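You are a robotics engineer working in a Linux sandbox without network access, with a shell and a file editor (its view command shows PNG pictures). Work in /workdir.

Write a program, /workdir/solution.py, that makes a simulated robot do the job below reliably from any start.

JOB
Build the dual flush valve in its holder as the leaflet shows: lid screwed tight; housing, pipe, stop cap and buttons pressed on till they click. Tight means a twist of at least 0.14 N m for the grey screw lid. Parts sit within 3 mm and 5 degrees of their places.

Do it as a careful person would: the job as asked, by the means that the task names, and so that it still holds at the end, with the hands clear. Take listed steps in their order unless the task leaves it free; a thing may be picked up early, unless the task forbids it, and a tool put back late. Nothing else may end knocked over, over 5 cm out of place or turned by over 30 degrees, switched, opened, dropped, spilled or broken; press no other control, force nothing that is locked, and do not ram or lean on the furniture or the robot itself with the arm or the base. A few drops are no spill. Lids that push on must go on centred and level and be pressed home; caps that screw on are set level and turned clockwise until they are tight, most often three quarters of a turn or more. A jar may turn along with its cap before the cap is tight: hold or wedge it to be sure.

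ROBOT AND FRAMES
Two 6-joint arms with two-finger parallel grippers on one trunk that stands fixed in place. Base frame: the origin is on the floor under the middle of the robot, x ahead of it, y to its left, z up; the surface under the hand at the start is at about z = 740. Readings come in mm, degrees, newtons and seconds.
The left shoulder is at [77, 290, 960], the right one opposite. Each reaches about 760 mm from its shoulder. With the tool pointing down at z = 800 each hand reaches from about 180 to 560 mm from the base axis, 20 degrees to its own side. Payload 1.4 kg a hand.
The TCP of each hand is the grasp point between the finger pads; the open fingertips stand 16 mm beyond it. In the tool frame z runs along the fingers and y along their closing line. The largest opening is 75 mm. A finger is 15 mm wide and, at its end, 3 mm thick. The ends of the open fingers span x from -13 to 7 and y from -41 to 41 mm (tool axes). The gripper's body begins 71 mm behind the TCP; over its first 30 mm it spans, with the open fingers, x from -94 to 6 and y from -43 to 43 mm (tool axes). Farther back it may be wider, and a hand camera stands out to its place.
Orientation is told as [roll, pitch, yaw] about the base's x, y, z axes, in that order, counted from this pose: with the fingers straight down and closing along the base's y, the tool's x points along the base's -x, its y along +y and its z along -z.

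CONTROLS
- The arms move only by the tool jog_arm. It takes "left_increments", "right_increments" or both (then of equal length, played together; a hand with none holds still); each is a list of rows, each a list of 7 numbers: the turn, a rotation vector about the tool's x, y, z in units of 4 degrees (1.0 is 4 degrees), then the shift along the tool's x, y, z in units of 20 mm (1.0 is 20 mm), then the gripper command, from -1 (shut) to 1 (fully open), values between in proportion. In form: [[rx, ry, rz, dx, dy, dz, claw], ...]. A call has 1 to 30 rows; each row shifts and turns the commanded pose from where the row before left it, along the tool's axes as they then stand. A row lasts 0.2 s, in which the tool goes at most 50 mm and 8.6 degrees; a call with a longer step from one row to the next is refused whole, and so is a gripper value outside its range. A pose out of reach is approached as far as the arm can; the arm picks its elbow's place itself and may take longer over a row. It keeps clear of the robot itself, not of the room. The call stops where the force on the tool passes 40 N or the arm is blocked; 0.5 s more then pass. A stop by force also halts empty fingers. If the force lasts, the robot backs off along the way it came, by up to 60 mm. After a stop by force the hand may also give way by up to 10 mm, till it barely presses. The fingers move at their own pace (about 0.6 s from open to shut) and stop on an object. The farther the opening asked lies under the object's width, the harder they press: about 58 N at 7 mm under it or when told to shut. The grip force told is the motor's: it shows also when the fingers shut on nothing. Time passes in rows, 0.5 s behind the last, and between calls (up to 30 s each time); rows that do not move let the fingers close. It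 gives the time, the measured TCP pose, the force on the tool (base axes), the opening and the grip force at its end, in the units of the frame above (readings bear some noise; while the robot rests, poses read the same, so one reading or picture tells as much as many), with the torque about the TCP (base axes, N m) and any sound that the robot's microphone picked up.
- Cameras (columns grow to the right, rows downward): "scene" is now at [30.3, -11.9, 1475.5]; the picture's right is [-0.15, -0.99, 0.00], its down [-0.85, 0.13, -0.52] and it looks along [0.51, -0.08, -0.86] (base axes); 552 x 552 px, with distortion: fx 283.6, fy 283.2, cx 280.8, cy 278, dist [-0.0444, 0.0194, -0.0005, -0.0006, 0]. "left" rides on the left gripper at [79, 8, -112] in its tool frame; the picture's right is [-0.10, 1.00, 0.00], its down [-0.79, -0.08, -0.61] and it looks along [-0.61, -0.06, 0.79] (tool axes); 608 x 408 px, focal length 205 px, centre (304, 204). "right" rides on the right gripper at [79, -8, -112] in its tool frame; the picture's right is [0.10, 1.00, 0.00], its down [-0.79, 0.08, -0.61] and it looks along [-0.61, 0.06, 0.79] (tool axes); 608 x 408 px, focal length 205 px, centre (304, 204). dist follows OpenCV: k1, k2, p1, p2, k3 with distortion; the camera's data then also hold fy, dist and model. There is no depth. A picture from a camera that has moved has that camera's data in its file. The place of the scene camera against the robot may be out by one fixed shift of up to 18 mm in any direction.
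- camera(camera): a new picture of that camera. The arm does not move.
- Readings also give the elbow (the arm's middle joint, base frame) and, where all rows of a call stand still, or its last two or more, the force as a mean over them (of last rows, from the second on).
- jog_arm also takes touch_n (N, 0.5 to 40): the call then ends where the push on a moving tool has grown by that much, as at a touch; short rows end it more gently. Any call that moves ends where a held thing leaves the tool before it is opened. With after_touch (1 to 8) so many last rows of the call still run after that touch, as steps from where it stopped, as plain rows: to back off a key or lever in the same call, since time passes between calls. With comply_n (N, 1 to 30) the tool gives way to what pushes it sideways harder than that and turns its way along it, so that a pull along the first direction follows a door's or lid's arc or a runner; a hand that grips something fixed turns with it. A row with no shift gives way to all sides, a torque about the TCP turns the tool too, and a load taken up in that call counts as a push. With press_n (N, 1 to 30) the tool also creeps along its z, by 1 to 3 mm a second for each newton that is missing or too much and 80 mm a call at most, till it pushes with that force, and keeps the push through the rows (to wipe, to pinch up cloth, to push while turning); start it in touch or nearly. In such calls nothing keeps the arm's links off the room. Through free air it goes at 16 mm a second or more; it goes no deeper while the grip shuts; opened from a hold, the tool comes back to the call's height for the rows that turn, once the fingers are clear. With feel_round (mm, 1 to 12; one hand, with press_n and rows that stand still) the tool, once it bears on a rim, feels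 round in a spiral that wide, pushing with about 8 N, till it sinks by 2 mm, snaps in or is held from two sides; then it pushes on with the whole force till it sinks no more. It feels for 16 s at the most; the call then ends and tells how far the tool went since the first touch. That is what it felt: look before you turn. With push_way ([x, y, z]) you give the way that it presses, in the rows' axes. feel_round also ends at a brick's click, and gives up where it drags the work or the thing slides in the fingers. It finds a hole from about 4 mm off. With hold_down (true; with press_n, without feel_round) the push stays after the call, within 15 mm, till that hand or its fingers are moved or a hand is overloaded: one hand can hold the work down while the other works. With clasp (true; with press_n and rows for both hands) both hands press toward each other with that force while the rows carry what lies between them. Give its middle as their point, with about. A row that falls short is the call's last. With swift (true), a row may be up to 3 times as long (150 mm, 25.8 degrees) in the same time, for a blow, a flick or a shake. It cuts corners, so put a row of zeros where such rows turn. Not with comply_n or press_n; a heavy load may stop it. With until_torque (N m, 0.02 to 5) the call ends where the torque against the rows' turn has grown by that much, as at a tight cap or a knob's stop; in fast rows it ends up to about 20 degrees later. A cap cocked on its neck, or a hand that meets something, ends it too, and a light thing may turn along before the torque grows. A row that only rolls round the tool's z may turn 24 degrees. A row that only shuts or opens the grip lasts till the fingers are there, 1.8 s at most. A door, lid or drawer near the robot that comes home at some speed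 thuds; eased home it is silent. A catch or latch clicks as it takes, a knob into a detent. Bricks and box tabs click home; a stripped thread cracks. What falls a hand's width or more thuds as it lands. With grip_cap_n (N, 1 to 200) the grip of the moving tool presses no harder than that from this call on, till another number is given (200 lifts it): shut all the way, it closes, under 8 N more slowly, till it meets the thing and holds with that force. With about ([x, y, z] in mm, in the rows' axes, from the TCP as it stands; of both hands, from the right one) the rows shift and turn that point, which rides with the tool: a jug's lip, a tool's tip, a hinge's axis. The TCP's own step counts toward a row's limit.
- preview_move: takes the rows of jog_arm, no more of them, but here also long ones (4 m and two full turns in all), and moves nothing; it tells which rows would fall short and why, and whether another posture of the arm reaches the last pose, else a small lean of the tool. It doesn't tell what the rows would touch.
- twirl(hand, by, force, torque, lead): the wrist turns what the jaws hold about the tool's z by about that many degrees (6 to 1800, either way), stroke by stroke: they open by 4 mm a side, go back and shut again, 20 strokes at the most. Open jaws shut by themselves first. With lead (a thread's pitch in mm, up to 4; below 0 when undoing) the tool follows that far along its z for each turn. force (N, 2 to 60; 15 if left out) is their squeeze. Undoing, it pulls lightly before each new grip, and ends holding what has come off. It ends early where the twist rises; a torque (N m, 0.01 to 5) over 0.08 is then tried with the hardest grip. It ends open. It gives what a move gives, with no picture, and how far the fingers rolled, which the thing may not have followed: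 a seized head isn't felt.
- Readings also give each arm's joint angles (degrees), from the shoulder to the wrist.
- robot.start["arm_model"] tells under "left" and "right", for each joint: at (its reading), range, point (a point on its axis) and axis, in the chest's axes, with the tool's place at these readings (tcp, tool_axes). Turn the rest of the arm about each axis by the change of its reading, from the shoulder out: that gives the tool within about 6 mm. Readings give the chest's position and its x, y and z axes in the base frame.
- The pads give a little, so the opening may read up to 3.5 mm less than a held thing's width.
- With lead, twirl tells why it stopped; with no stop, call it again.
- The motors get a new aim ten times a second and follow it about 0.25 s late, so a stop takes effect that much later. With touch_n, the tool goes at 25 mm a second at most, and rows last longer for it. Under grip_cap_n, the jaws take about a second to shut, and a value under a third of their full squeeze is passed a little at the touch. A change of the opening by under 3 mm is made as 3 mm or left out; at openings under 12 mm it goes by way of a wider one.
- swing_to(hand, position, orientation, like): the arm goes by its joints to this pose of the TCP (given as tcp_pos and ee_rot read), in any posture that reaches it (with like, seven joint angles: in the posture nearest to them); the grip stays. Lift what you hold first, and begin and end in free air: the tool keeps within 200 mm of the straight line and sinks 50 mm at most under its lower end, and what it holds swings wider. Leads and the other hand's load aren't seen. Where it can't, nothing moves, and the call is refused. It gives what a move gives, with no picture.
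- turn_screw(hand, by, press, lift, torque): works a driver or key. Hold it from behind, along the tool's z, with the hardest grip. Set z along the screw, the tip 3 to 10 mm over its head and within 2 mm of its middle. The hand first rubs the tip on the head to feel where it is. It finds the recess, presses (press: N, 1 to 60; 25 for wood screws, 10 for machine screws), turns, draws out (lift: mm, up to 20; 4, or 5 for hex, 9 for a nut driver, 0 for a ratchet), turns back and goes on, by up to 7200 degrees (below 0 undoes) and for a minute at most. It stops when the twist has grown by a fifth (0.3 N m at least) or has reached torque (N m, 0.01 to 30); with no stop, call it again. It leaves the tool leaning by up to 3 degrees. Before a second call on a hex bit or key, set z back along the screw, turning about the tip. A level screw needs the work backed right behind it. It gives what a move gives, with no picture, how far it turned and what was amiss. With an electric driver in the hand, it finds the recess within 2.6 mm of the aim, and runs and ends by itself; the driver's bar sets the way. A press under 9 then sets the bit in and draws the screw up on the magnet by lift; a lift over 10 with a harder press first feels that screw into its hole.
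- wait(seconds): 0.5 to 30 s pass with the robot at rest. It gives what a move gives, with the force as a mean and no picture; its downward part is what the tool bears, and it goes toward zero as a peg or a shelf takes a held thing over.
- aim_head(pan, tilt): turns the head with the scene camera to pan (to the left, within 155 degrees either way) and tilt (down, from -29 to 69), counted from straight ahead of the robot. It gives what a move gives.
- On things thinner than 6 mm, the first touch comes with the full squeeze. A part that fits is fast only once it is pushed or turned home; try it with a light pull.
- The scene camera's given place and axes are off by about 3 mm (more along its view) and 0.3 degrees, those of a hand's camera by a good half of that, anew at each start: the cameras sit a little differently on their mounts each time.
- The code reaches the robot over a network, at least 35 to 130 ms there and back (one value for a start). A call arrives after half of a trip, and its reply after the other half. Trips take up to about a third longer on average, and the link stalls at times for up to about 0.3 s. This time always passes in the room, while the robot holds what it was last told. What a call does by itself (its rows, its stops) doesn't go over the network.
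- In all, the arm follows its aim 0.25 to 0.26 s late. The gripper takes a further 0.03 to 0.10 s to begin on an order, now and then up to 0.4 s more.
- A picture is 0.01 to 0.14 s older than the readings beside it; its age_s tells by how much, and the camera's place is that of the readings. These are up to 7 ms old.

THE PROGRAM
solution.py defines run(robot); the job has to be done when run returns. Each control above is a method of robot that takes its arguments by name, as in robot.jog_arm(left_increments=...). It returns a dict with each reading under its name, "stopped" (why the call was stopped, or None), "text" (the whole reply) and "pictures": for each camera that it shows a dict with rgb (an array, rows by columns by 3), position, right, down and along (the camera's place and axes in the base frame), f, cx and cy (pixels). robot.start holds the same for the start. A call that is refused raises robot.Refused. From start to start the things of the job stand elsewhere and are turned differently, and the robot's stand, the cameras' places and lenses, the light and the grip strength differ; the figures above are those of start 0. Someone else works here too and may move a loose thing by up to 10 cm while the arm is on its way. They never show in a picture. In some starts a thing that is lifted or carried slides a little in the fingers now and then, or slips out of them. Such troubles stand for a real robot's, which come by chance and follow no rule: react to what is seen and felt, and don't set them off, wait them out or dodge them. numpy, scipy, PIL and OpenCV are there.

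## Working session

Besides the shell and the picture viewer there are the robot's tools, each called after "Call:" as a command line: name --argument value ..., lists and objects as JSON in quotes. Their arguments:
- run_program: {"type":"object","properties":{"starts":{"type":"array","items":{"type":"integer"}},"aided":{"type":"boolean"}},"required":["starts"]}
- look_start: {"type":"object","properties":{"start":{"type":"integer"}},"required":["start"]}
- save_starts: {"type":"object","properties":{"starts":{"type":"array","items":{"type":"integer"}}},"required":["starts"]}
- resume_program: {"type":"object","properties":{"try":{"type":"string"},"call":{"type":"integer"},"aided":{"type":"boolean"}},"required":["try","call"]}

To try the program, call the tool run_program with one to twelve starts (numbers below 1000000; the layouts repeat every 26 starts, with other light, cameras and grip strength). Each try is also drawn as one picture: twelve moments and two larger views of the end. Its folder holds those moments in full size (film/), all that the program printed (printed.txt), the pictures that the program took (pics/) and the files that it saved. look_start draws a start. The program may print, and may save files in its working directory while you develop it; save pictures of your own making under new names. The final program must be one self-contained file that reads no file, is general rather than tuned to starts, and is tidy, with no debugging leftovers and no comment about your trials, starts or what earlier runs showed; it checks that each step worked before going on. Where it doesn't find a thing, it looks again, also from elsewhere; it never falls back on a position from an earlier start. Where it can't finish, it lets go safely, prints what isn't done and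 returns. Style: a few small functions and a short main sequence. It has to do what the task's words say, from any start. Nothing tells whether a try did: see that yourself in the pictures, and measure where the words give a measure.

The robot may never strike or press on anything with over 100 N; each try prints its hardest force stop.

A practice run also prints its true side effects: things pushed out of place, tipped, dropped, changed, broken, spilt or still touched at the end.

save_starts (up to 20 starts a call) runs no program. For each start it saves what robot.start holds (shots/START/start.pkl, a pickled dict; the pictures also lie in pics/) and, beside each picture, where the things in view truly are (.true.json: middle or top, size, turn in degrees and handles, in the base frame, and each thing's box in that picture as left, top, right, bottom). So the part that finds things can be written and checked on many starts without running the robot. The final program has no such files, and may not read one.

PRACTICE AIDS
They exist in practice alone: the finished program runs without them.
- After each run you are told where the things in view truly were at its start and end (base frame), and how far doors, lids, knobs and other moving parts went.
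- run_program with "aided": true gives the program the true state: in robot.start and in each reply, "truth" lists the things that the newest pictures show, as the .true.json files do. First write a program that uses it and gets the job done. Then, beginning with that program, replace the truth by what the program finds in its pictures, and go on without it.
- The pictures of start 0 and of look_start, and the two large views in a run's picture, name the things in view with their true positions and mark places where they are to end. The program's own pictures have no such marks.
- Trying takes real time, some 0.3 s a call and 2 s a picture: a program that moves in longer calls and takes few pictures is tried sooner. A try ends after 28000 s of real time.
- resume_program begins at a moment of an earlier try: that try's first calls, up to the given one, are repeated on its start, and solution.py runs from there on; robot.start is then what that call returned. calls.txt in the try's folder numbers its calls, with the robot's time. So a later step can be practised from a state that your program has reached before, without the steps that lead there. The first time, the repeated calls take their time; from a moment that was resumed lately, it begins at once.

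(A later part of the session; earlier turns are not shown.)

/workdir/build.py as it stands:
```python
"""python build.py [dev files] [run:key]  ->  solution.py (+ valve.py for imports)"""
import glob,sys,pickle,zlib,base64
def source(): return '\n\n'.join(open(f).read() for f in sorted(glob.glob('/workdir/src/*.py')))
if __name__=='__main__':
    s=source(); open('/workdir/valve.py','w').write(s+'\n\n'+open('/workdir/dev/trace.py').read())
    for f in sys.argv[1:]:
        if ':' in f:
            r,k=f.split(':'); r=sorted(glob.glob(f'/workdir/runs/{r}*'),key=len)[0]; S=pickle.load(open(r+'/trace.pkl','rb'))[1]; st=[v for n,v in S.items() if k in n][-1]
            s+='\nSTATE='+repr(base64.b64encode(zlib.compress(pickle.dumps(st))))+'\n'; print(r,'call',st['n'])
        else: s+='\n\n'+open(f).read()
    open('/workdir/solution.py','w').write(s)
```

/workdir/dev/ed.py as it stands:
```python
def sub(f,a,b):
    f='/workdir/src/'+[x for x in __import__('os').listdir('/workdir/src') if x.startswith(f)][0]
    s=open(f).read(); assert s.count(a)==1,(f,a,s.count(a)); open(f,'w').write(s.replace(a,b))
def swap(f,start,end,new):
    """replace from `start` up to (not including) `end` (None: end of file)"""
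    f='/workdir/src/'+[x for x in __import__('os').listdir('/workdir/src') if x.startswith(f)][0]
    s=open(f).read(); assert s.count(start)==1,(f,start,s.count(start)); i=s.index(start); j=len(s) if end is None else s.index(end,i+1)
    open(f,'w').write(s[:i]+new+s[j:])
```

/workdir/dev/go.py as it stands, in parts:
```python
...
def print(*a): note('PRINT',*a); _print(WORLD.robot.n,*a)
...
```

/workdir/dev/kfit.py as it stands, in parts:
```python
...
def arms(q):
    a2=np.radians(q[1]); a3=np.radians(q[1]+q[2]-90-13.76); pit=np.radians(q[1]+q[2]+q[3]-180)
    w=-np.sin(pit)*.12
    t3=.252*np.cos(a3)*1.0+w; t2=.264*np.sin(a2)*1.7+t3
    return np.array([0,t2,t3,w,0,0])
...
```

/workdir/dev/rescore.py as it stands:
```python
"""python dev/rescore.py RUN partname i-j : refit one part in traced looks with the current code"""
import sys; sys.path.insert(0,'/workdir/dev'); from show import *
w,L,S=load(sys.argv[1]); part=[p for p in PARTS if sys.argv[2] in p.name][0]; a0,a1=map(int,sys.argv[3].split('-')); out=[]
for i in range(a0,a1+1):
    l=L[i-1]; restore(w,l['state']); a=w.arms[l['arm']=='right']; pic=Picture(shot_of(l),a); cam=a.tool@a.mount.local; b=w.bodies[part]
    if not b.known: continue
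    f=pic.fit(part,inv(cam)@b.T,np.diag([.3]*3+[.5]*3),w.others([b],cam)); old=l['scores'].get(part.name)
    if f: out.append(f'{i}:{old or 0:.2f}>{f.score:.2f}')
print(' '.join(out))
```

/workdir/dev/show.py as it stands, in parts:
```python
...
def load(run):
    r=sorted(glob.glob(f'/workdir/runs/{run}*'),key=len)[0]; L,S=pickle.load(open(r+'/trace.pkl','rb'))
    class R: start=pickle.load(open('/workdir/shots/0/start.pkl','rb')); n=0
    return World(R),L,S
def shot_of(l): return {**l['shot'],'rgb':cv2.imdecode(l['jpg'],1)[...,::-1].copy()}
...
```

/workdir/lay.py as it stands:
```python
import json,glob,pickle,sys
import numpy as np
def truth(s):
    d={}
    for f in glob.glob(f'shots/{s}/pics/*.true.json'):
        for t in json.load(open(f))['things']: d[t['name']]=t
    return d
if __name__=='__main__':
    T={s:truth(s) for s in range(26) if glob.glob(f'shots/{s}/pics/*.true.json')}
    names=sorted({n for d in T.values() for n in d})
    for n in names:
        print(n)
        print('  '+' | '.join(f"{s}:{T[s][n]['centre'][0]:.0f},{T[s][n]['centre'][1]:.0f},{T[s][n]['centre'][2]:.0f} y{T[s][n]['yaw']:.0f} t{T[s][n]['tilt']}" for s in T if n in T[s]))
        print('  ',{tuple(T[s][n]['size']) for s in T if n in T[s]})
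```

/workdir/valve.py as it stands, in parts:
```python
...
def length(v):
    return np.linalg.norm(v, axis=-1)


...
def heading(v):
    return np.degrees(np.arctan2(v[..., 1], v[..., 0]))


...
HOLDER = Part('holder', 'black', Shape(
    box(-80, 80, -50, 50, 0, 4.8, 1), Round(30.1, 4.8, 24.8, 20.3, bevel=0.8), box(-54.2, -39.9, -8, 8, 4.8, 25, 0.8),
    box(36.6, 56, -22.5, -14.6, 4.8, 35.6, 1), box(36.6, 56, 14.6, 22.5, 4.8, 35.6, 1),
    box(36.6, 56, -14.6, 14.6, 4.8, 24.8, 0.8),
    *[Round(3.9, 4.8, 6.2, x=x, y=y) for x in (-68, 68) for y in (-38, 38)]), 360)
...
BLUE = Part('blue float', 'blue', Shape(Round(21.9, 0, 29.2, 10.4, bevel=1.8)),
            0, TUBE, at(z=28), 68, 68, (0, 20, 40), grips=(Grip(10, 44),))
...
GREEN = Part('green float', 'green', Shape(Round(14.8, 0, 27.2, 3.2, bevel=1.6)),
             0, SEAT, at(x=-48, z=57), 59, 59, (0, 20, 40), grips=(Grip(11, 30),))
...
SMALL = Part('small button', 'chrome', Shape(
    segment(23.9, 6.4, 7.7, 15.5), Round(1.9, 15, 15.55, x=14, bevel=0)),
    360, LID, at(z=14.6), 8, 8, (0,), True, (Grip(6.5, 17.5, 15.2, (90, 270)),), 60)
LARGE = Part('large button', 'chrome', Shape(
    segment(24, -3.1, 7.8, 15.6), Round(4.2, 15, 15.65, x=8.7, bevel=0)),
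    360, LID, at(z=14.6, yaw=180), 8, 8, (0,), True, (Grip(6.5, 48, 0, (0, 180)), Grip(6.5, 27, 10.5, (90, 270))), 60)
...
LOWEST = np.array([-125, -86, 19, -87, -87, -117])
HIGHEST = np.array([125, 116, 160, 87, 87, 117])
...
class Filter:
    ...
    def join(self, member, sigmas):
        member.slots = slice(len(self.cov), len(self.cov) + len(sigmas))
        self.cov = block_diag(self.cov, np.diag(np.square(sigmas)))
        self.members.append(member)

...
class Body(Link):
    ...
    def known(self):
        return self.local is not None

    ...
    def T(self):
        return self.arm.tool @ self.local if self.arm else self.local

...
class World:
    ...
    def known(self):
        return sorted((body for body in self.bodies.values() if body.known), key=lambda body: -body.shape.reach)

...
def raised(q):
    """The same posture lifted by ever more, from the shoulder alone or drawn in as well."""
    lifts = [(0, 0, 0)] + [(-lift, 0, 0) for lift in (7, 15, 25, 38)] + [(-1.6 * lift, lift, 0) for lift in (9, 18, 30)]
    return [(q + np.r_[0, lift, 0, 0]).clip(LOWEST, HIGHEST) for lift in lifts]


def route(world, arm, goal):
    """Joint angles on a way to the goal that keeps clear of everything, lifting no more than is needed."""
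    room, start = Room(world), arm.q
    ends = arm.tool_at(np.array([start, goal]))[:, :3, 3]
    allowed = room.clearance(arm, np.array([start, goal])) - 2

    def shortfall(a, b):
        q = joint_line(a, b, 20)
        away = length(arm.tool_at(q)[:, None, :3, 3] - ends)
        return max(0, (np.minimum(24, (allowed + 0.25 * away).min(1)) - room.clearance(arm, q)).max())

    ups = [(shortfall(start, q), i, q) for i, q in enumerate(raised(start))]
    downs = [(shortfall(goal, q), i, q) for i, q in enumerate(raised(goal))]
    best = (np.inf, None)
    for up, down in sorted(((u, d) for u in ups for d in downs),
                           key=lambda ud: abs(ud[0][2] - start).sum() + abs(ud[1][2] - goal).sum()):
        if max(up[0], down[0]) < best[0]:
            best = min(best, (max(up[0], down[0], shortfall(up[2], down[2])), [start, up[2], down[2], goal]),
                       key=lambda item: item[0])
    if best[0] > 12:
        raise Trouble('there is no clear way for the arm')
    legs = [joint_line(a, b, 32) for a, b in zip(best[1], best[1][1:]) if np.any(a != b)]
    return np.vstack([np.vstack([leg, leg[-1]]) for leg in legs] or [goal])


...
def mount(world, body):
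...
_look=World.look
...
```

```bash
cd /workdir && PYTHONPATH=dev python - <<'E'
from ed import *
sub('h',"""    lifts = [(0, 0, 0)] + [(-lift, 0, 0) for lift in (7, 15, 25, 38)] + [(-1.6 * lift, lift, 0) for lift in (9, 18, 30)]
    return [(q + np.r_[0, lift, 0, 0]).clip(LOWEST, HIGHEST) for lift in lifts]""","""    lifts = [(0, 0), (7, 0), (15, 0), (25, 0), (38, 0), (14, 9), (29, 18), (48, 30), (15, 16), (30, 30)]
    return [(q + [0, -shoulder, elbow, 0, 0, 0]).clip(LOWEST, HIGHEST) for shoulder, elbow in lifts]""")
sub('h',"if best[0] > 12:","if best[0] > 17:")
E
python build.py; cat > dev/replay.py <<'E'
"""python dev/replay.py RUN... : redo the survey's looks of traced runs with the current code"""
import sys,glob; sys.path.insert(0,'/workdir/dev'); from show import *
import valve
for run in sys.argv[1:]:
  for r in sorted(glob.glob(f'/workdir/runs/{run}*')):
    w,L,S=load(r.split('/')[-1]); t0=time.time()
    for a,(d,f,m) in zip(w.arms,L[0]['state']['arms']): a.mount.local=m
    n=0
    for l in L:
        if not l['seek']: break
        a=w.arms[l['arm']=='right']; d=l['state']['arms'][l['arm']=='right'][0]; a.q,a.gap,a.way=d['q'],d['gap'],d['way']; shot=shot_of(l)
        w.robot=type('R',(),{'camera':lambda s,camera:{'pictures':{camera:shot}}})()
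        valve._look(w,a,[w.bodies[HOLDER]] if l['seek']==['holder'] else [b for b in w.bodies.values() if b.score<.9]); T=l['truth']; n+=1
    E={b:b.centre-T[b.part.name]['centre'] for b in w.known() if b.part.name in T}; m=np.median(list(E.values()),0) if E else 0
    print(r.split('/')[-1],n,' '.join(f'{b.part.name.split()[-1 if b.part not in(BLUE,GREEN,SMALL,LARGE) else 0][:4]}:'+(f'{b.score*100:.0f}' if b.known else 'NONE')+(f'(OFF {length(E[b]-m):.0f})' if b in E and length(E[b]-m)>12 else '')+(f'(YAW {dy:.0f})' if b in E and b.part.symmetry==360 and abs(dy:=(heading(b.T[:3,0])-T[b.part.name]['yaw']+180)%360-180)>10 else '') for b in w.bodies.values()),round(time.time()-t0),flush=True)
E
(python dev/plans.py 23; python dev/replay.py 022) > /tmp/p1.txt 2>&1 & python dev/replay.py 024 > /tmp/p2.txt 2>&1; wait; cat /tmp/p1.txt /tmp/p2.txt; python dev/rescore.py 024_start13 housing 78-93;  python dev/rescore.py 024_start5 housing 83-100; python dev/rescore.py 024_start1 housing 66-100
```

```text
23 seat:l0 wash:l0 tube:l7 blue:r38 weig:l15^10 hous:l8=>l45 gree:l38 cap:l0 pipe:r30 lid:l48(l7,75) smal:l7 larg:l48 48
022_start1 10 hold:86 seat:79 wash:100 tube:83 blue:100 weig:94 hous:85 gree:99 cap:88 pipe:103 lid:78 smal:84 larg:87(YAW -179) 54
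022_start13 13 hold:90 seat:83 wash:97 tube:85 blue:92 weig:88 hous:83 gree:90 cap:84 pipe:100 lid:78 smal:83 larg:82(YAW 179) 57
022_start15 17 hold:89 seat:82 wash:96 tube:81 blue:97 weig:97 hous:81 gree:93 cap:84 pipe:71(OFF 73) lid:72 smal:92 larg:78(YAW 178) 65
022_start5 17 hold:88 seat:77 wash:98 tube:83 blue:98 weig:83 hous:81 gree:91 cap:85 pipe:98 lid:80(YAW 46) smal:89 larg:87(YAW 179) 61
024_start1 10 hold:86 seat:78 wash:101 tube:82 blue:100 weig:93 hous:85 gree:93 cap:91 pipe:103 lid:81 smal:80 larg:85(YAW -179) 39
024_start13 12 hold:90 seat:85 wash:100 tube:83 blue:95 weig:85 hous:83 gree:90 cap:87 pipe:100 lid:79 smal:89 larg:80(YAW -179) 52
024_start15 9 hold:89 seat:NONE wash:NONE tube:NONE blue:NONE weig:NONE hous:NONE gree:NONE cap:NONE pipe:NONE lid:NONE smal:NONE larg:NONE 8
024_start17 17 hold:88 seat:82 wash:103 tube:82 blue:101 weig:100 hous:78 gree:NONE cap:NONE pipe:94 lid:78 smal:72 larg:93(YAW -179) 64
024_start23 25 hold:84 seat:70 wash:101 tube:79 blue:97 weig:86 hous:NONE gree:94 cap:102 pipe:98 lid:73 smal:88 larg:81(YAW 169) 106
024_start4 10 hold:82 seat:77 wash:102 tube:72 blue:97 weig:83 hous:84 gree:98 cap:103 pipe:101 lid:76 smal:NONE larg:90(YAW 180) 52
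024_start5 17 hold:86 seat:75 wash:99 tube:81 blue:98 weig:86 hous:80 gree:93 cap:91 pipe:96 lid:83 smal:92 larg:86(YAW 179) 61
024_start8 17 hold:86 seat:83 wash:99 tube:84 blue:97 weig:94 hous:90 gree:95 cap:75 pipe:104 lid:82 smal:87 larg:78(YAW -180) 63
78:0.55>0.65 79:0.58>0.69 80:0.58>0.71 81:0.38>0.51 82:0.54>0.65 83:0.47>0.53 84:0.54>0.63 85:0.54>0.65 86:0.59>0.70 87:0.65>0.72 88:0.65>0.73 89:0.53>0.64 90:0.54>0.66 91:0.57>0.56 92:0.55>0.57 93:0.38>0.56
83:0.58>0.60 84:0.60>0.62 85:0.62>0.59 86:0.62>0.59 87:0.65>0.64 88:0.59>0.59 89:0.11>0.14 90:0.07>0.11 91:0.66>0.65 92:0.60>0.58 93:0.60>0.61 94:0.58>0.58 95:0.56>0.54 96:0.56>0.54 97:0.53>0.51 98:0.53>0.52 99:0.56>0.54 100:0.52>0.49
66:0.71>0.79 67:0.70>0.74 68:0.59>0.69 69:0.67>0.70 70:0.67>0.69 71:0.57>0.60 72:0.66>0.72 73:0.61>0.68 74:0.62>0.68 75:0.63>0.67 76:0.63>0.67 77:0.44>0.53 78:0.60>0.67 79:0.65>0.75 80:0.56>0.61 81:0.55>0.62 82:0.64>0.74 83:0.63>0.73 84:0.62>0.73 85:0.45>0.60 86:0.64>0.75 87:0.57>0.64 88:0.54>0.64 89:0.60>0.71 90:0.65>0.74 91:0.63>0.72 92:0.64>0.74 93:0.50>0.63 94:0.46>0.63 95:0.55>0.72 96:0.50>0.64 97:0.81>0.83 98:0.68>0.70 99:0.72>0.77
```

```bash
cd /workdir && ls && wc -l src/*.py
```

```text
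build.py
dev
lay.py
mont.py
pics
runs
shots
solution.py
src
start0
v
valve.py
  272 src/a_geometry.py
   69 src/b_parts.py
   87 src/c_kinematics.py
  118 src/d_filter.py
  183 src/e_arm.py
  188 src/f_vision.py
  192 src/g_world.py
  174 src/h_paths.py
  150 src/i_plans.py
  293 src/j_handling.py
  108 src/k_job.py
 1834 total
```

```bash
cd /workdir && cat src/a_geometry.py src/b_parts.py src/c_kinematics.py
```

```text
"""Builds the dual flush valve in its holder, step by step as on the leaflet.

Units are mm, degrees and newtons; a pose is a 4x4 matrix. Models of the parts are fitted to the edges in the
hand cameras' pictures, and one Kalman filter keeps the parts' poses together with the arms' calibration.
"""
from contextlib import suppress
from dataclasses import dataclass
from functools import cached_property, lru_cache

import cv2
import numpy as np
from scipy.linalg import block_diag
from scipy.spatial import cKDTree
from scipy.spatial.transform import Rotation

TABLE = 740.0
UP = np.array([0.0, 0.0, 1.0])
RAD = np.pi / 180


class Trouble(Exception):
    """A step did not work as it should."""


# ---------------------------------------------------------------- poses

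def length(v):
    return np.linalg.norm(v, axis=-1)


def unit(v):
    return v / np.maximum(length(v)[..., None], 1e-9)


def stack(*columns):
    return np.stack(np.broadcast_arrays(*columns), -1).astype(float)


def skew(v):
    return np.cross(np.eye(3), np.asarray(v, float)[..., None, :])


def pose(turn=(0, 0, 0), shift=(0, 0, 0)):
    """Pose, or array of poses, from a rotation vector and a shift."""
    turn = np.radians(turn)
    angle, K = length(turn)[..., None, None], skew(unit(turn))
    T = np.zeros(np.broadcast_shapes(turn.shape, np.shape(shift))[:-1] + (4, 4))
    T[..., :3, :3] = np.eye(3) + np.sin(angle) * K + (1 - np.cos(angle)) * K @ K
    T[..., :3, 3], T[..., 3, 3] = shift, 1
    return T


def at(x=0.0, y=0.0, z=0.0, yaw=0.0):
    return pose(stack(0, 0, yaw), stack(x, y, z))


def pitched(angle):
    return pose(stack(0, angle, 0))


def turned(T, yaw, point):
    """T turned about the upright line through the point."""
    return at(*point, yaw) @ at(*-point) @ T


def inv(T):
    return np.linalg.inv(T)


def apply(T, points):
    shift = T[..., :3, 3] if points.ndim == 1 else T[..., None, :3, 3]
    return points @ T[..., :3, :3].swapaxes(-1, -2) + shift


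def twist(T):
    """Rotation vector and shift of a pose, as six numbers."""
    return np.concatenate([Rotation.from_matrix(T[..., :3, :3]).as_rotvec(degrees=True), T[..., :3, 3]], -1)


def nudged(T, step):
    return T @ pose(step[..., :3], step[..., 3:])


def adjoint(T):
    """Matrix that tells a small twist of a frame as the twist of the frame T that is fixed to it."""
    R = T[:3, :3].T
    return np.block([[R, np.zeros((3, 3))], [-RAD * R @ skew(T[:3, 3]), R]])


def between(a, b, step):
    """Poses on the straight way from a to b, about `step` mm or a third as many degrees apart."""
    move = twist(inv(a) @ b)
    count = int(max(length(move[3:]), 3 * length(move[:3])) / step) + 1
    return nudged(a, np.arange(1, count + 1)[:, None] / count * move)


def heading(v):
    return np.degrees(np.arctan2(v[..., 1], v[..., 0]))


def angle_between(a, b):
    return np.degrees(np.arccos(np.clip((unit(a) * unit(b)).sum(-1), -1, 1)))


def tilt_of(T):
    return angle_between(T[..., :3, 2], UP)


# ---------------------------------------------------------------- solids

def spaced(span, step=2.5):
    count = max(2, int(span / step + 0.6))
    return (np.arange(count)[:, None] + 0.5) / count


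def edge_rows(points, along, face_a, face_b, bevel):
    """Edge samples as rows of point, tangent, the two faces' normals and the edge's radius."""
    return np.c_[np.hstack(np.broadcast_arrays(points, along, face_a, face_b)), np.full(len(points), bevel)]


def slab(z, dz, z0, z1):
    a, b = (z0 - z) / (dz + 1e-12), (z1 - z) / (dz + 1e-12)
    return np.maximum(np.minimum(a, b), 0), np.minimum(np.maximum(a, b), 1)


class Round:
    """Upright cylinder, with a bore if `hole` is given."""

    def __init__(self, radius, z0, z1, hole=0.0, x=0.0, y=0.0, bevel=0.4):
        self.radius, self.z0, self.z1, self.hole, self.bevel = radius, z0, z1, hole, bevel
        self.centre = np.array([x, y, 0.0])

    def edges(self):
        rows = []
        for radius, side, bevel in ((self.radius, 1, self.bevel), (self.hole, -1, 0.4)):
            if radius > 0:
                a = 2 * np.pi * spaced(max(2 * np.pi * radius, 35))
                out = np.c_[np.cos(a), np.sin(a), 0 * a]
                for z, up in ((self.z0, -1), (self.z1, 1)):
                    core = self.centre + out * (radius - side * bevel) + UP * (z - up * bevel)
                    rows.append(edge_rows(core, np.cross(UP, out), side * out, up * UP, bevel))
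        return np.vstack(rows)

    def limbs(self, eye):
        """The two lines where the wall turns away from the eye."""
        d = eye - self.centre
        middle, half = np.arctan2(d[1], d[0]), np.arccos(min(1, self.radius / max(length(d[:2]), 1e-6)))
        height = self.z1 - self.z0 - 2 * self.bevel
        if height < 3 or half == 0:
            return np.zeros((0, 13))
        line = self.centre + UP * (self.z0 + self.bevel + height * spaced(height))
        outs = [np.array([np.cos(a), np.sin(a), 0]) for a in (middle - half, middle + half)]
        return np.vstack([edge_rows(line + out * self.radius, UP, out + unit(d), out - unit(d), 0) for out in outs])

    def hides(self, p, d, slack):
        """Which segments from p to p + d pass through the solid, shrunk by slack."""
        p = p - self.centre
        lo, hi = slab(p[:, 2], d[:, 2], self.z0 + slack, self.z1 - slack)
        a, b = (d[:, :2] ** 2).sum(1) + 1e-9, (p[:, :2] * d[:, :2]).sum(1)
        miss = (p[:, :2] ** 2).sum(1) - b * b / a
        half = np.sqrt(np.maximum((self.radius - slack) ** 2 - miss, 0) / a)
        lo, hi = np.maximum(lo, -b / a - half), np.minimum(hi, -b / a + half)
        if not self.hole:
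            return lo < hi
        half = np.sqrt(np.maximum((self.hole + slack) ** 2 - miss, 0) / a)
        return (lo < hi) & ((lo < -b / a - half) | (hi > -b / a + half))

    def sideways(self, p):
        r = length((p - self.centre)[..., :2])
        return np.maximum(r - self.radius, self.hole - r if self.hole else -1e3)


class Prism:
    """Upright prism over a convex outline that is listed anticlockwise."""

    def __init__(self, outline, z0, z1, bevel=0.4):
        self.corners = np.c_[np.array(outline, float), np.zeros(len(outline))]
        self.sides = np.roll(self.corners, -1, 0) - self.corners
        self.normals = unit(np.cross(self.sides, UP))
        self.offsets = (self.normals * self.corners).sum(1)
        self.z0, self.z1, self.bevel = z0, z1, bevel

    def edges(self):
        rows, b = [], self.bevel
        for corner, side, out, before in zip(self.corners, self.sides, self.normals, np.roll(self.normals, 1, 0)):
            line = corner + side * spaced(length(side)) - b * out
            rows += [edge_rows(line + UP * (z - up * b), unit(side), out, up * UP, b)
                     for z, up in ((self.z0, -1), (self.z1, 1))]
            if out @ before < 0.8:
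                z = self.z0 + (self.z1 - self.z0) * spaced(self.z1 - self.z0)
                rows.append(edge_rows(corner - b * (out + before) / (1 + out @ before) + UP * z, UP, out, before, b))
        return np.vstack(rows)

    def limbs(self, eye):
        return np.zeros((0, 13))

    def hides(self, p, d, slack):
        lo, hi = slab(p[:, 2], d[:, 2], self.z0 + slack, self.z1 - slack)
        rate = d @ self.normals.T + 1e-12
        cut = (self.offsets - slack - p @ self.normals.T) / rate
        return np.maximum(lo, np.where(rate < 0, cut, 0).max(1)) < np.minimum(hi, np.where(rate > 0, cut, 1).min(1))

    def sideways(self, p):
        return (p @ self.normals.T - self.offsets).max(-1)


def box(x0, x1, y0, y1, z0, z1, bevel=0.4, yaw=0):
    corners = np.array([(x0, y0, 0), (x1, y0, 0), (x1, y1, 0), (x0, y1, 0)], float)
    return Prism(apply(at(yaw=yaw), corners)[:, :2], z0, z1, bevel)


def segment(radius, chord, z0, z1):
    """The piece of a disc that lies beyond x = chord."""
    a = np.arccos(chord / radius) * np.linspace(-1, 1, 14)
    return Prism(radius * np.c_[np.cos(a), np.sin(a)], z0, z1)


class Shape:
    """A union of solids."""

    def __init__(self, *solids):
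        self.solids = solids
        rows = np.vstack([s.edges() for s in solids])
        self.rows = rows[~self.seams(rows)]
        self.low, self.high = self.rows[:, :3].min(0) - 1, self.rows[:, :3].max(0) + 1
        self.middle = (self.low + self.high) / 2
        self.reach = length(self.rows[:, :3] - self.middle).max() + 1
        self.size = np.median(self.high - self.low) / 2

    def distance(self, p):
        return np.min([np.maximum(s.sideways(p), np.maximum(s.z0 - p[..., 2], p[..., 2] - s.z1))
                       for s in self.solids], axis=0)

    def seams(self, rows):
        """Which edges don't show, as another solid carries a face on. Those with no bevel are painted, and do."""
        a, b, bevel = rows[:, 6:9], rows[:, 9:12], rows[:, 12:]
        corner = rows[:, :3] + bevel * (a + b)
        flush = [(self.distance(corner + 0.8 * on - 0.6 * out) < 0) & (self.distance(corner + 0.8 * on + 0.6 * out) > 0)
                 for on, out in ((a, b), (b, a))]
        return np.any(flush, axis=0) & (bevel[:, 0] > 0)

    @cached_property
    def cloud(self):
        """Points just under the surface, about 4 mm apart, in random order."""
        count = int(np.prod(self.high - self.low).clip(4e4, 3e5))
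        points = np.random.default_rng(0).uniform(self.low, self.high, (count, 3))
        points = points[np.abs(self.distance(points) + 0.4) < 0.4]
        return points[np.sort(np.unique((points // 4).astype(int), axis=0, return_index=True)[1])]

    def hides(self, p, eye, slack=0.3):
        """Which points the shape hides from the eye."""
        d = eye - p
        t = np.clip(((self.middle - p) * d).sum(1) / (d * d).sum(1), 0, 1)
        near = np.flatnonzero(length(p + t[:, None] * d - self.middle) < self.reach - min(slack, 0))
        hidden = np.zeros(len(p), bool)
        for solid in self.solids if len(near) else ():
            hidden[near] |= solid.hides(p[near], d[near], slack)
        return hidden

    def outline(self, eye):
        """Edge points seen from the eye, their normals across the line of sight, and which lie on the silhouette."""
        rows = np.vstack([self.rows] + [s.limbs(eye) for s in self.solids])
        p, along, a, b, bevel = rows[:, :3], rows[:, 3:6], rows[:, 6:9], rows[:, 9:12], rows[:, 12:]
        sight = unit(eye - p)
        facing = ((a * sight).sum(1) > 0).astype(int) + ((b * sight).sum(1) > 0)
        across = np.cross(along, sight)
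        normal = unit(across) * np.sign((across * (a + b)).sum(1, keepdims=True) + 1e-9)
        p = p + bevel * np.where(facing[:, None] == 1, normal, unit(a + b))
        seen = (facing > 0) & (length(across) > 0.25)
        seen[seen] = ~self.hides((p + 0.6 * bevel * unit(a + b))[seen], eye)
        p, normal = p[seen], normal[seen]
        return p, normal, ~self.hides(2 * p - eye + 0.9 * normal, eye, 0)
# ---------------------------------------------------------------- the valve

@dataclass
class Grip:
    """The fingers close across the upright line through (x, 0), and reach down to z."""
    z: float
    width: float
    x: float = 0.0
    yaws: tuple = None
    cost: float = 0.0


@dataclass(eq=False)
class Part:
    name: str
    colour: str
    shape: Shape
    symmetry: int = 0         # smallest turn after which it looks the same; 0 for a round part
    base: 'Part' = None       # what it is mounted on
    place: np.ndarray = None  # its pose on that base
    entry: float = 0.0        # height over its place at which it begins to fit
    snug: float = 0.0         # height over its place at which it meets its last tight fit
    release: tuple = (0,)     # heights over its place at which it may be let go
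    clicks: bool = False
    grips: tuple = ()
    squeeze: float = 30.0


HOLDER = Part('holder', 'black', Shape(
    box(-80, 80, -50, 50, 0, 4.8, 1), Round(30.1, 4.8, 24.8, 20.3, bevel=0.8), box(-54.2, -39.9, -8, 8, 4.8, 25, 0.8),
    box(36.6, 56, -22.5, -14.6, 4.8, 35.6, 1), box(36.6, 56, 14.6, 22.5, 4.8, 35.6, 1),
    box(36.6, 56, -14.6, 14.6, 4.8, 24.8, 0.8),
    *[Round(3.9, 4.8, 6.2, x=x, y=y) for x in (-68, 68) for y in (-38, 38)]), 360)
SEAT = Part('valve seat', 'white', Shape(
    Round(19.9, 0, 17.1), Round(30.1, 17.1, 22), Round(26.1, 22, 29, bevel=1), Round(11.2, 29, 32, bevel=1),
    Round(4.1, 32, 77, bevel=1.5), box(-55, -28, -8, 8, 17.5, 22), Round(6.1, 22, 57, x=-48),
    Round(3, 57, 115.6, x=-48, bevel=1.5), Round(14, 17.1, 36.4, 11.5, x=47), box(28, 35.5, -11, 11, 17.5, 22)),
    360, HOLDER, at(z=8.5), 16.3, 16.3, grips=(Grip(46, 8), Grip(58, 8, cost=0.5)))
WASHER = Part('seal washer', 'red', Shape(Round(22, 0, 4, 11.4, bevel=0.7)),
              0, SEAT, at(z=29), 48, 3, (5,), grips=(Grip(-3, 43), Grip(0.8, 43, cost=2)), squeeze=4)
TUBE = Part('lift tube', 'grey', Shape(Round(21.3, 0, 2.8), Round(9.9, 2.8, 96, bevel=2), Round(14.5, 23.5, 28.3)),
            0, SEAT, at(z=33), 44, 44, (0, 10, 20), grips=(Grip(45, 20), Grip(68, 20, cost=0.5)))
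BLUE = Part('blue float', 'blue', Shape(Round(21.9, 0, 29.2, 10.4, bevel=1.8)),
            0, TUBE, at(z=28), 68, 68, (0, 20, 40), grips=(Grip(10, 44),))
RING = Part('ring weight', 'chrome', Shape(Round(17.1, 0, 8.9, 10.7, bevel=0.7)),
            0, TUBE, at(z=58), 38, 38, (0, 10, 20), grips=(Grip(2, 34),))
HOUSING = Part('housing', 'white', Shape(
    Round(28.6, 0, 16.2, 26.8), Round(28.6, 44, 97, 26.8), Round(28.6, 83.7, 89.7, 27.9, bevel=0),
    Round(28.6, 97, 100, 23.4), Round(24.9, 100, 113.7, 23.4),
    *[box(26.4, 28.2, -5.9, 5.9, 16.2, 44, 0.1, yaw) for yaw in (45, 135, 225, 315)]),
    90, SEAT, at(z=22), 107, 7, (0,), True, (Grip(72, 57), Grip(52, 57, cost=0.5)), 60)
GREEN = Part('green float', 'green', Shape(Round(14.8, 0, 27.2, 3.2, bevel=1.6)),
             0, SEAT, at(x=-48, z=57), 59, 59, (0, 20, 40), grips=(Grip(11, 30),))
CAP = Part('stop cap', 'yellow', Shape(Round(8, 0, 13, bevel=1.5)),
           0, SEAT, at(x=-48, z=106.5), 9, 9, (0,), True, (Grip(3, 16),), 60)
PIPE = Part('overflow pipe', 'black', Shape(Round(10.5, 0, 119.7, 8.6, bevel=0.7)),
            0, SEAT, at(x=47, z=22.5), 14, 14, (0,), True, (Grip(75, 21), Grip(100, 21, cost=0.5)), 60)
LID = Part('screw lid', 'grey', Shape(
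    Round(28.8, 0, 14.6), Round(28.1, 14.6, 17.9, 24.8), *[box(x - 3, x + 3, -6.8, 6.8, 14.6, 22.5) for x in (-8.9, 14.2)]),
    360, HOUSING, at(z=103.5), 10, 10, (6,), grips=(Grip(4, 57.5),))
SMALL = Part('small button', 'chrome', Shape(
    segment(23.9, 6.4, 7.7, 15.5), Round(1.9, 15, 15.55, x=14, bevel=0)),
    360, LID, at(z=14.6), 8, 8, (0,), True, (Grip(6.5, 17.5, 15.2, (90, 270)),), 60)
LARGE = Part('large button', 'chrome', Shape(
    segment(24, -3.1, 7.8, 15.6), Round(4.2, 15, 15.65, x=8.7, bevel=0)),
    360, LID, at(z=14.6, yaw=180), 8, 8, (0,), True, (Grip(6.5, 48, 0, (0, 180)), Grip(6.5, 27, 10.5, (90, 270))), 60)
STEPS = [SEAT, WASHER, TUBE, BLUE, RING, HOUSING, GREEN, CAP, PIPE, LID, SMALL, LARGE]

PEG_BOARD = Shape(box(-27, 143, -32, 32, 0, 8), box(-14, 14, -14, 14, 8, 16), Round(5, 8, 34, x=57), Round(8, 8, 34, x=113))
# ---------------------------------------------------------------- arm and gripper

JOINT_AXES = np.eye(3)[[2, 1, 1, 1, 0, 2]]
LINKS = [np.eye(4), at(x=20), at(z=264) @ pitched(-90), at(245, 0, 60) @ pitched(-90), at(z=-74), np.eye(4)]
WRIST_TO_TOOL = at(-44, 0, -166.3) @ pitched(180)
LOWEST = np.array([-125, -86, 19, -87, -87, -117])
HIGHEST = np.array([125, 116, 160, 87, 87, 117])
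STIFFNESS = np.array([80, 80, 80, 10, 10, 10]) * 1000 * RAD  # N mm for each degree
WIDEST = 75.0

# The gripper in slices along the tool's z: its least x, its greatest x and half its width or a finger's thickness.
SLICES, BACKS, FRONTS, THICKNESS = np.array([
    (-240, -80, -10, 34), (-180, -79, -11, 34), (-130, -77, -12, 34), (-86, -76, -12, 34), (-85, -92, 2, 46),
    (-72, -95, 7, 24), (-50, -96, 7, 23), (-42, -70, 7, 18), (-30, -51, 7, 13), (-10, -30, 6.5, 6.5), (0, -20, 6, 4.5),
    (16, -6, 4.5, 2.5)]).T
CAMERA_BODY = np.array([86.0, 0.0, -121.0])
PAD = np.array([-2.0, 0.0, 10.0])  # the middle of the finger pads
FINGERTIP = np.array([(4.5, 0, 16), (-6, 0, 16), (-20, 0, 0)])


def joint_frames(q):
    """Poses of the six joints and of the tool, from the foot of the arm."""
    frames, T = [], np.eye(4)
    for i, link in enumerate(LINKS):
        T = T @ link @ pose(q[..., i, None] * JOINT_AXES[i])
        frames.append(T)
    return frames + [T @ WRIST_TO_TOOL]


def forward(q):
    return joint_frames(q)[-1]


def jacobian(q):
    """Twist of the tool, in its own axes, for a degree of each joint."""
    *frames, tool = joint_frames(q)
    return np.column_stack([adjoint(inv(T) @ tool)[:, :3] @ axis for T, axis in zip(frames, JOINT_AXES)])


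def inverse(T):
    """Joint angles for tool poses. Beyond reach, the elbow's angle goes on falling by a degree for each mm."""
    wrist = T @ inv(WRIST_TO_TOOL)
    azimuth = heading(wrist[..., :3, 3])
    W = at(yaw=-azimuth) @ wrist
    pitch = np.arctan2(W[..., 0, 2], W[..., 2, 2])
    lean, roll = -np.arcsin(W[..., 1, 2].clip(-1, 1)), np.arctan2(W[..., 1, 0], W[..., 1, 1])
    r, z = W[..., 0, 3] - 20 + 74 * np.sin(pitch), W[..., 2, 3] + 74 * np.cos(pitch)
    span, upper, lower = np.hypot(r, z), 264, np.hypot(245, 60)
    bend = np.arccos(((span ** 2 - upper ** 2 - lower ** 2) / (2 * upper * lower)).clip(-1, 1))
    shoulder = np.arctan2(r, z) - np.arctan2(lower * np.sin(bend), upper + lower * np.cos(bend))
    elbow = bend + np.arctan2(60, 245) - RAD * np.maximum(span - upper - lower, 0)
    return stack(azimuth, *np.degrees([shoulder, elbow, pitch + np.pi - shoulder - elbow, lean, roll]))


def leeway(q):
    """Degrees to the nearest joint limit; those of a nearly straight elbow count for less."""
    return np.minimum((q - LOWEST) / [1, 1, 3, 1, 1, 1], HIGHEST - q).min(-1)


def gripper_distance(p, gap):
    """Distance from the gripper, roughly, of points in the tool's frame."""
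    x, y, z = p[..., 0], np.abs(p[..., 1]), p[..., 2]
    outer = np.interp(z, SLICES, THICKNESS + gap / 2 * (SLICES > -80))
    across = np.maximum(y - outer, np.minimum(gap / 2 - y, z + 57))
    along = np.maximum(x - np.interp(z, SLICES, FRONTS), 0.7 * (np.interp(z, SLICES, BACKS) - x))
    return np.maximum(np.maximum(across, along), np.maximum(z - 16, -240 - z))


def hand_distance(p, gap, side):
    """The same for the gripper together with its camera and the camera's stalk."""
    p = p - [0, 8 * side, 0]
    stalk = np.maximum(np.hypot(p[..., 1], p[..., 2] + 116) - 8, np.abs(p[..., 0] - 35) - 50)
    return np.minimum(gripper_distance(p + [0, 8 * side, 0], gap), np.minimum(stalk, length(p - CAMERA_BODY) - 19))


def hand_corners(gap):
    """The hand's outermost points."""
    y = THICKNESS + gap / 2 * (SLICES > -80)
    corners = [stack(x, side * y, SLICES) for x in (BACKS, (BACKS + FRONTS) / 2, FRONTS) for side in (-1, 1)]
    return np.vstack(corners + [CAMERA_BODY + [(x, y, z) for x, z in ((2.5, 16.5), (17, -2.5)) for y in (-20, 20)]])


def trunk_distance(p):
    """Distance of points from the zone about the robot's chest and shoulders that it keeps its hands out of."""
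    x, y, z = p[..., 0], np.abs(p[..., 1]), p[..., 2]
    chest = np.maximum(np.maximum(x - 166, y - 442), z - 860)
    return np.minimum(chest, np.maximum(np.hypot(x - 60, y - 300) - 70, z - 1080))
```

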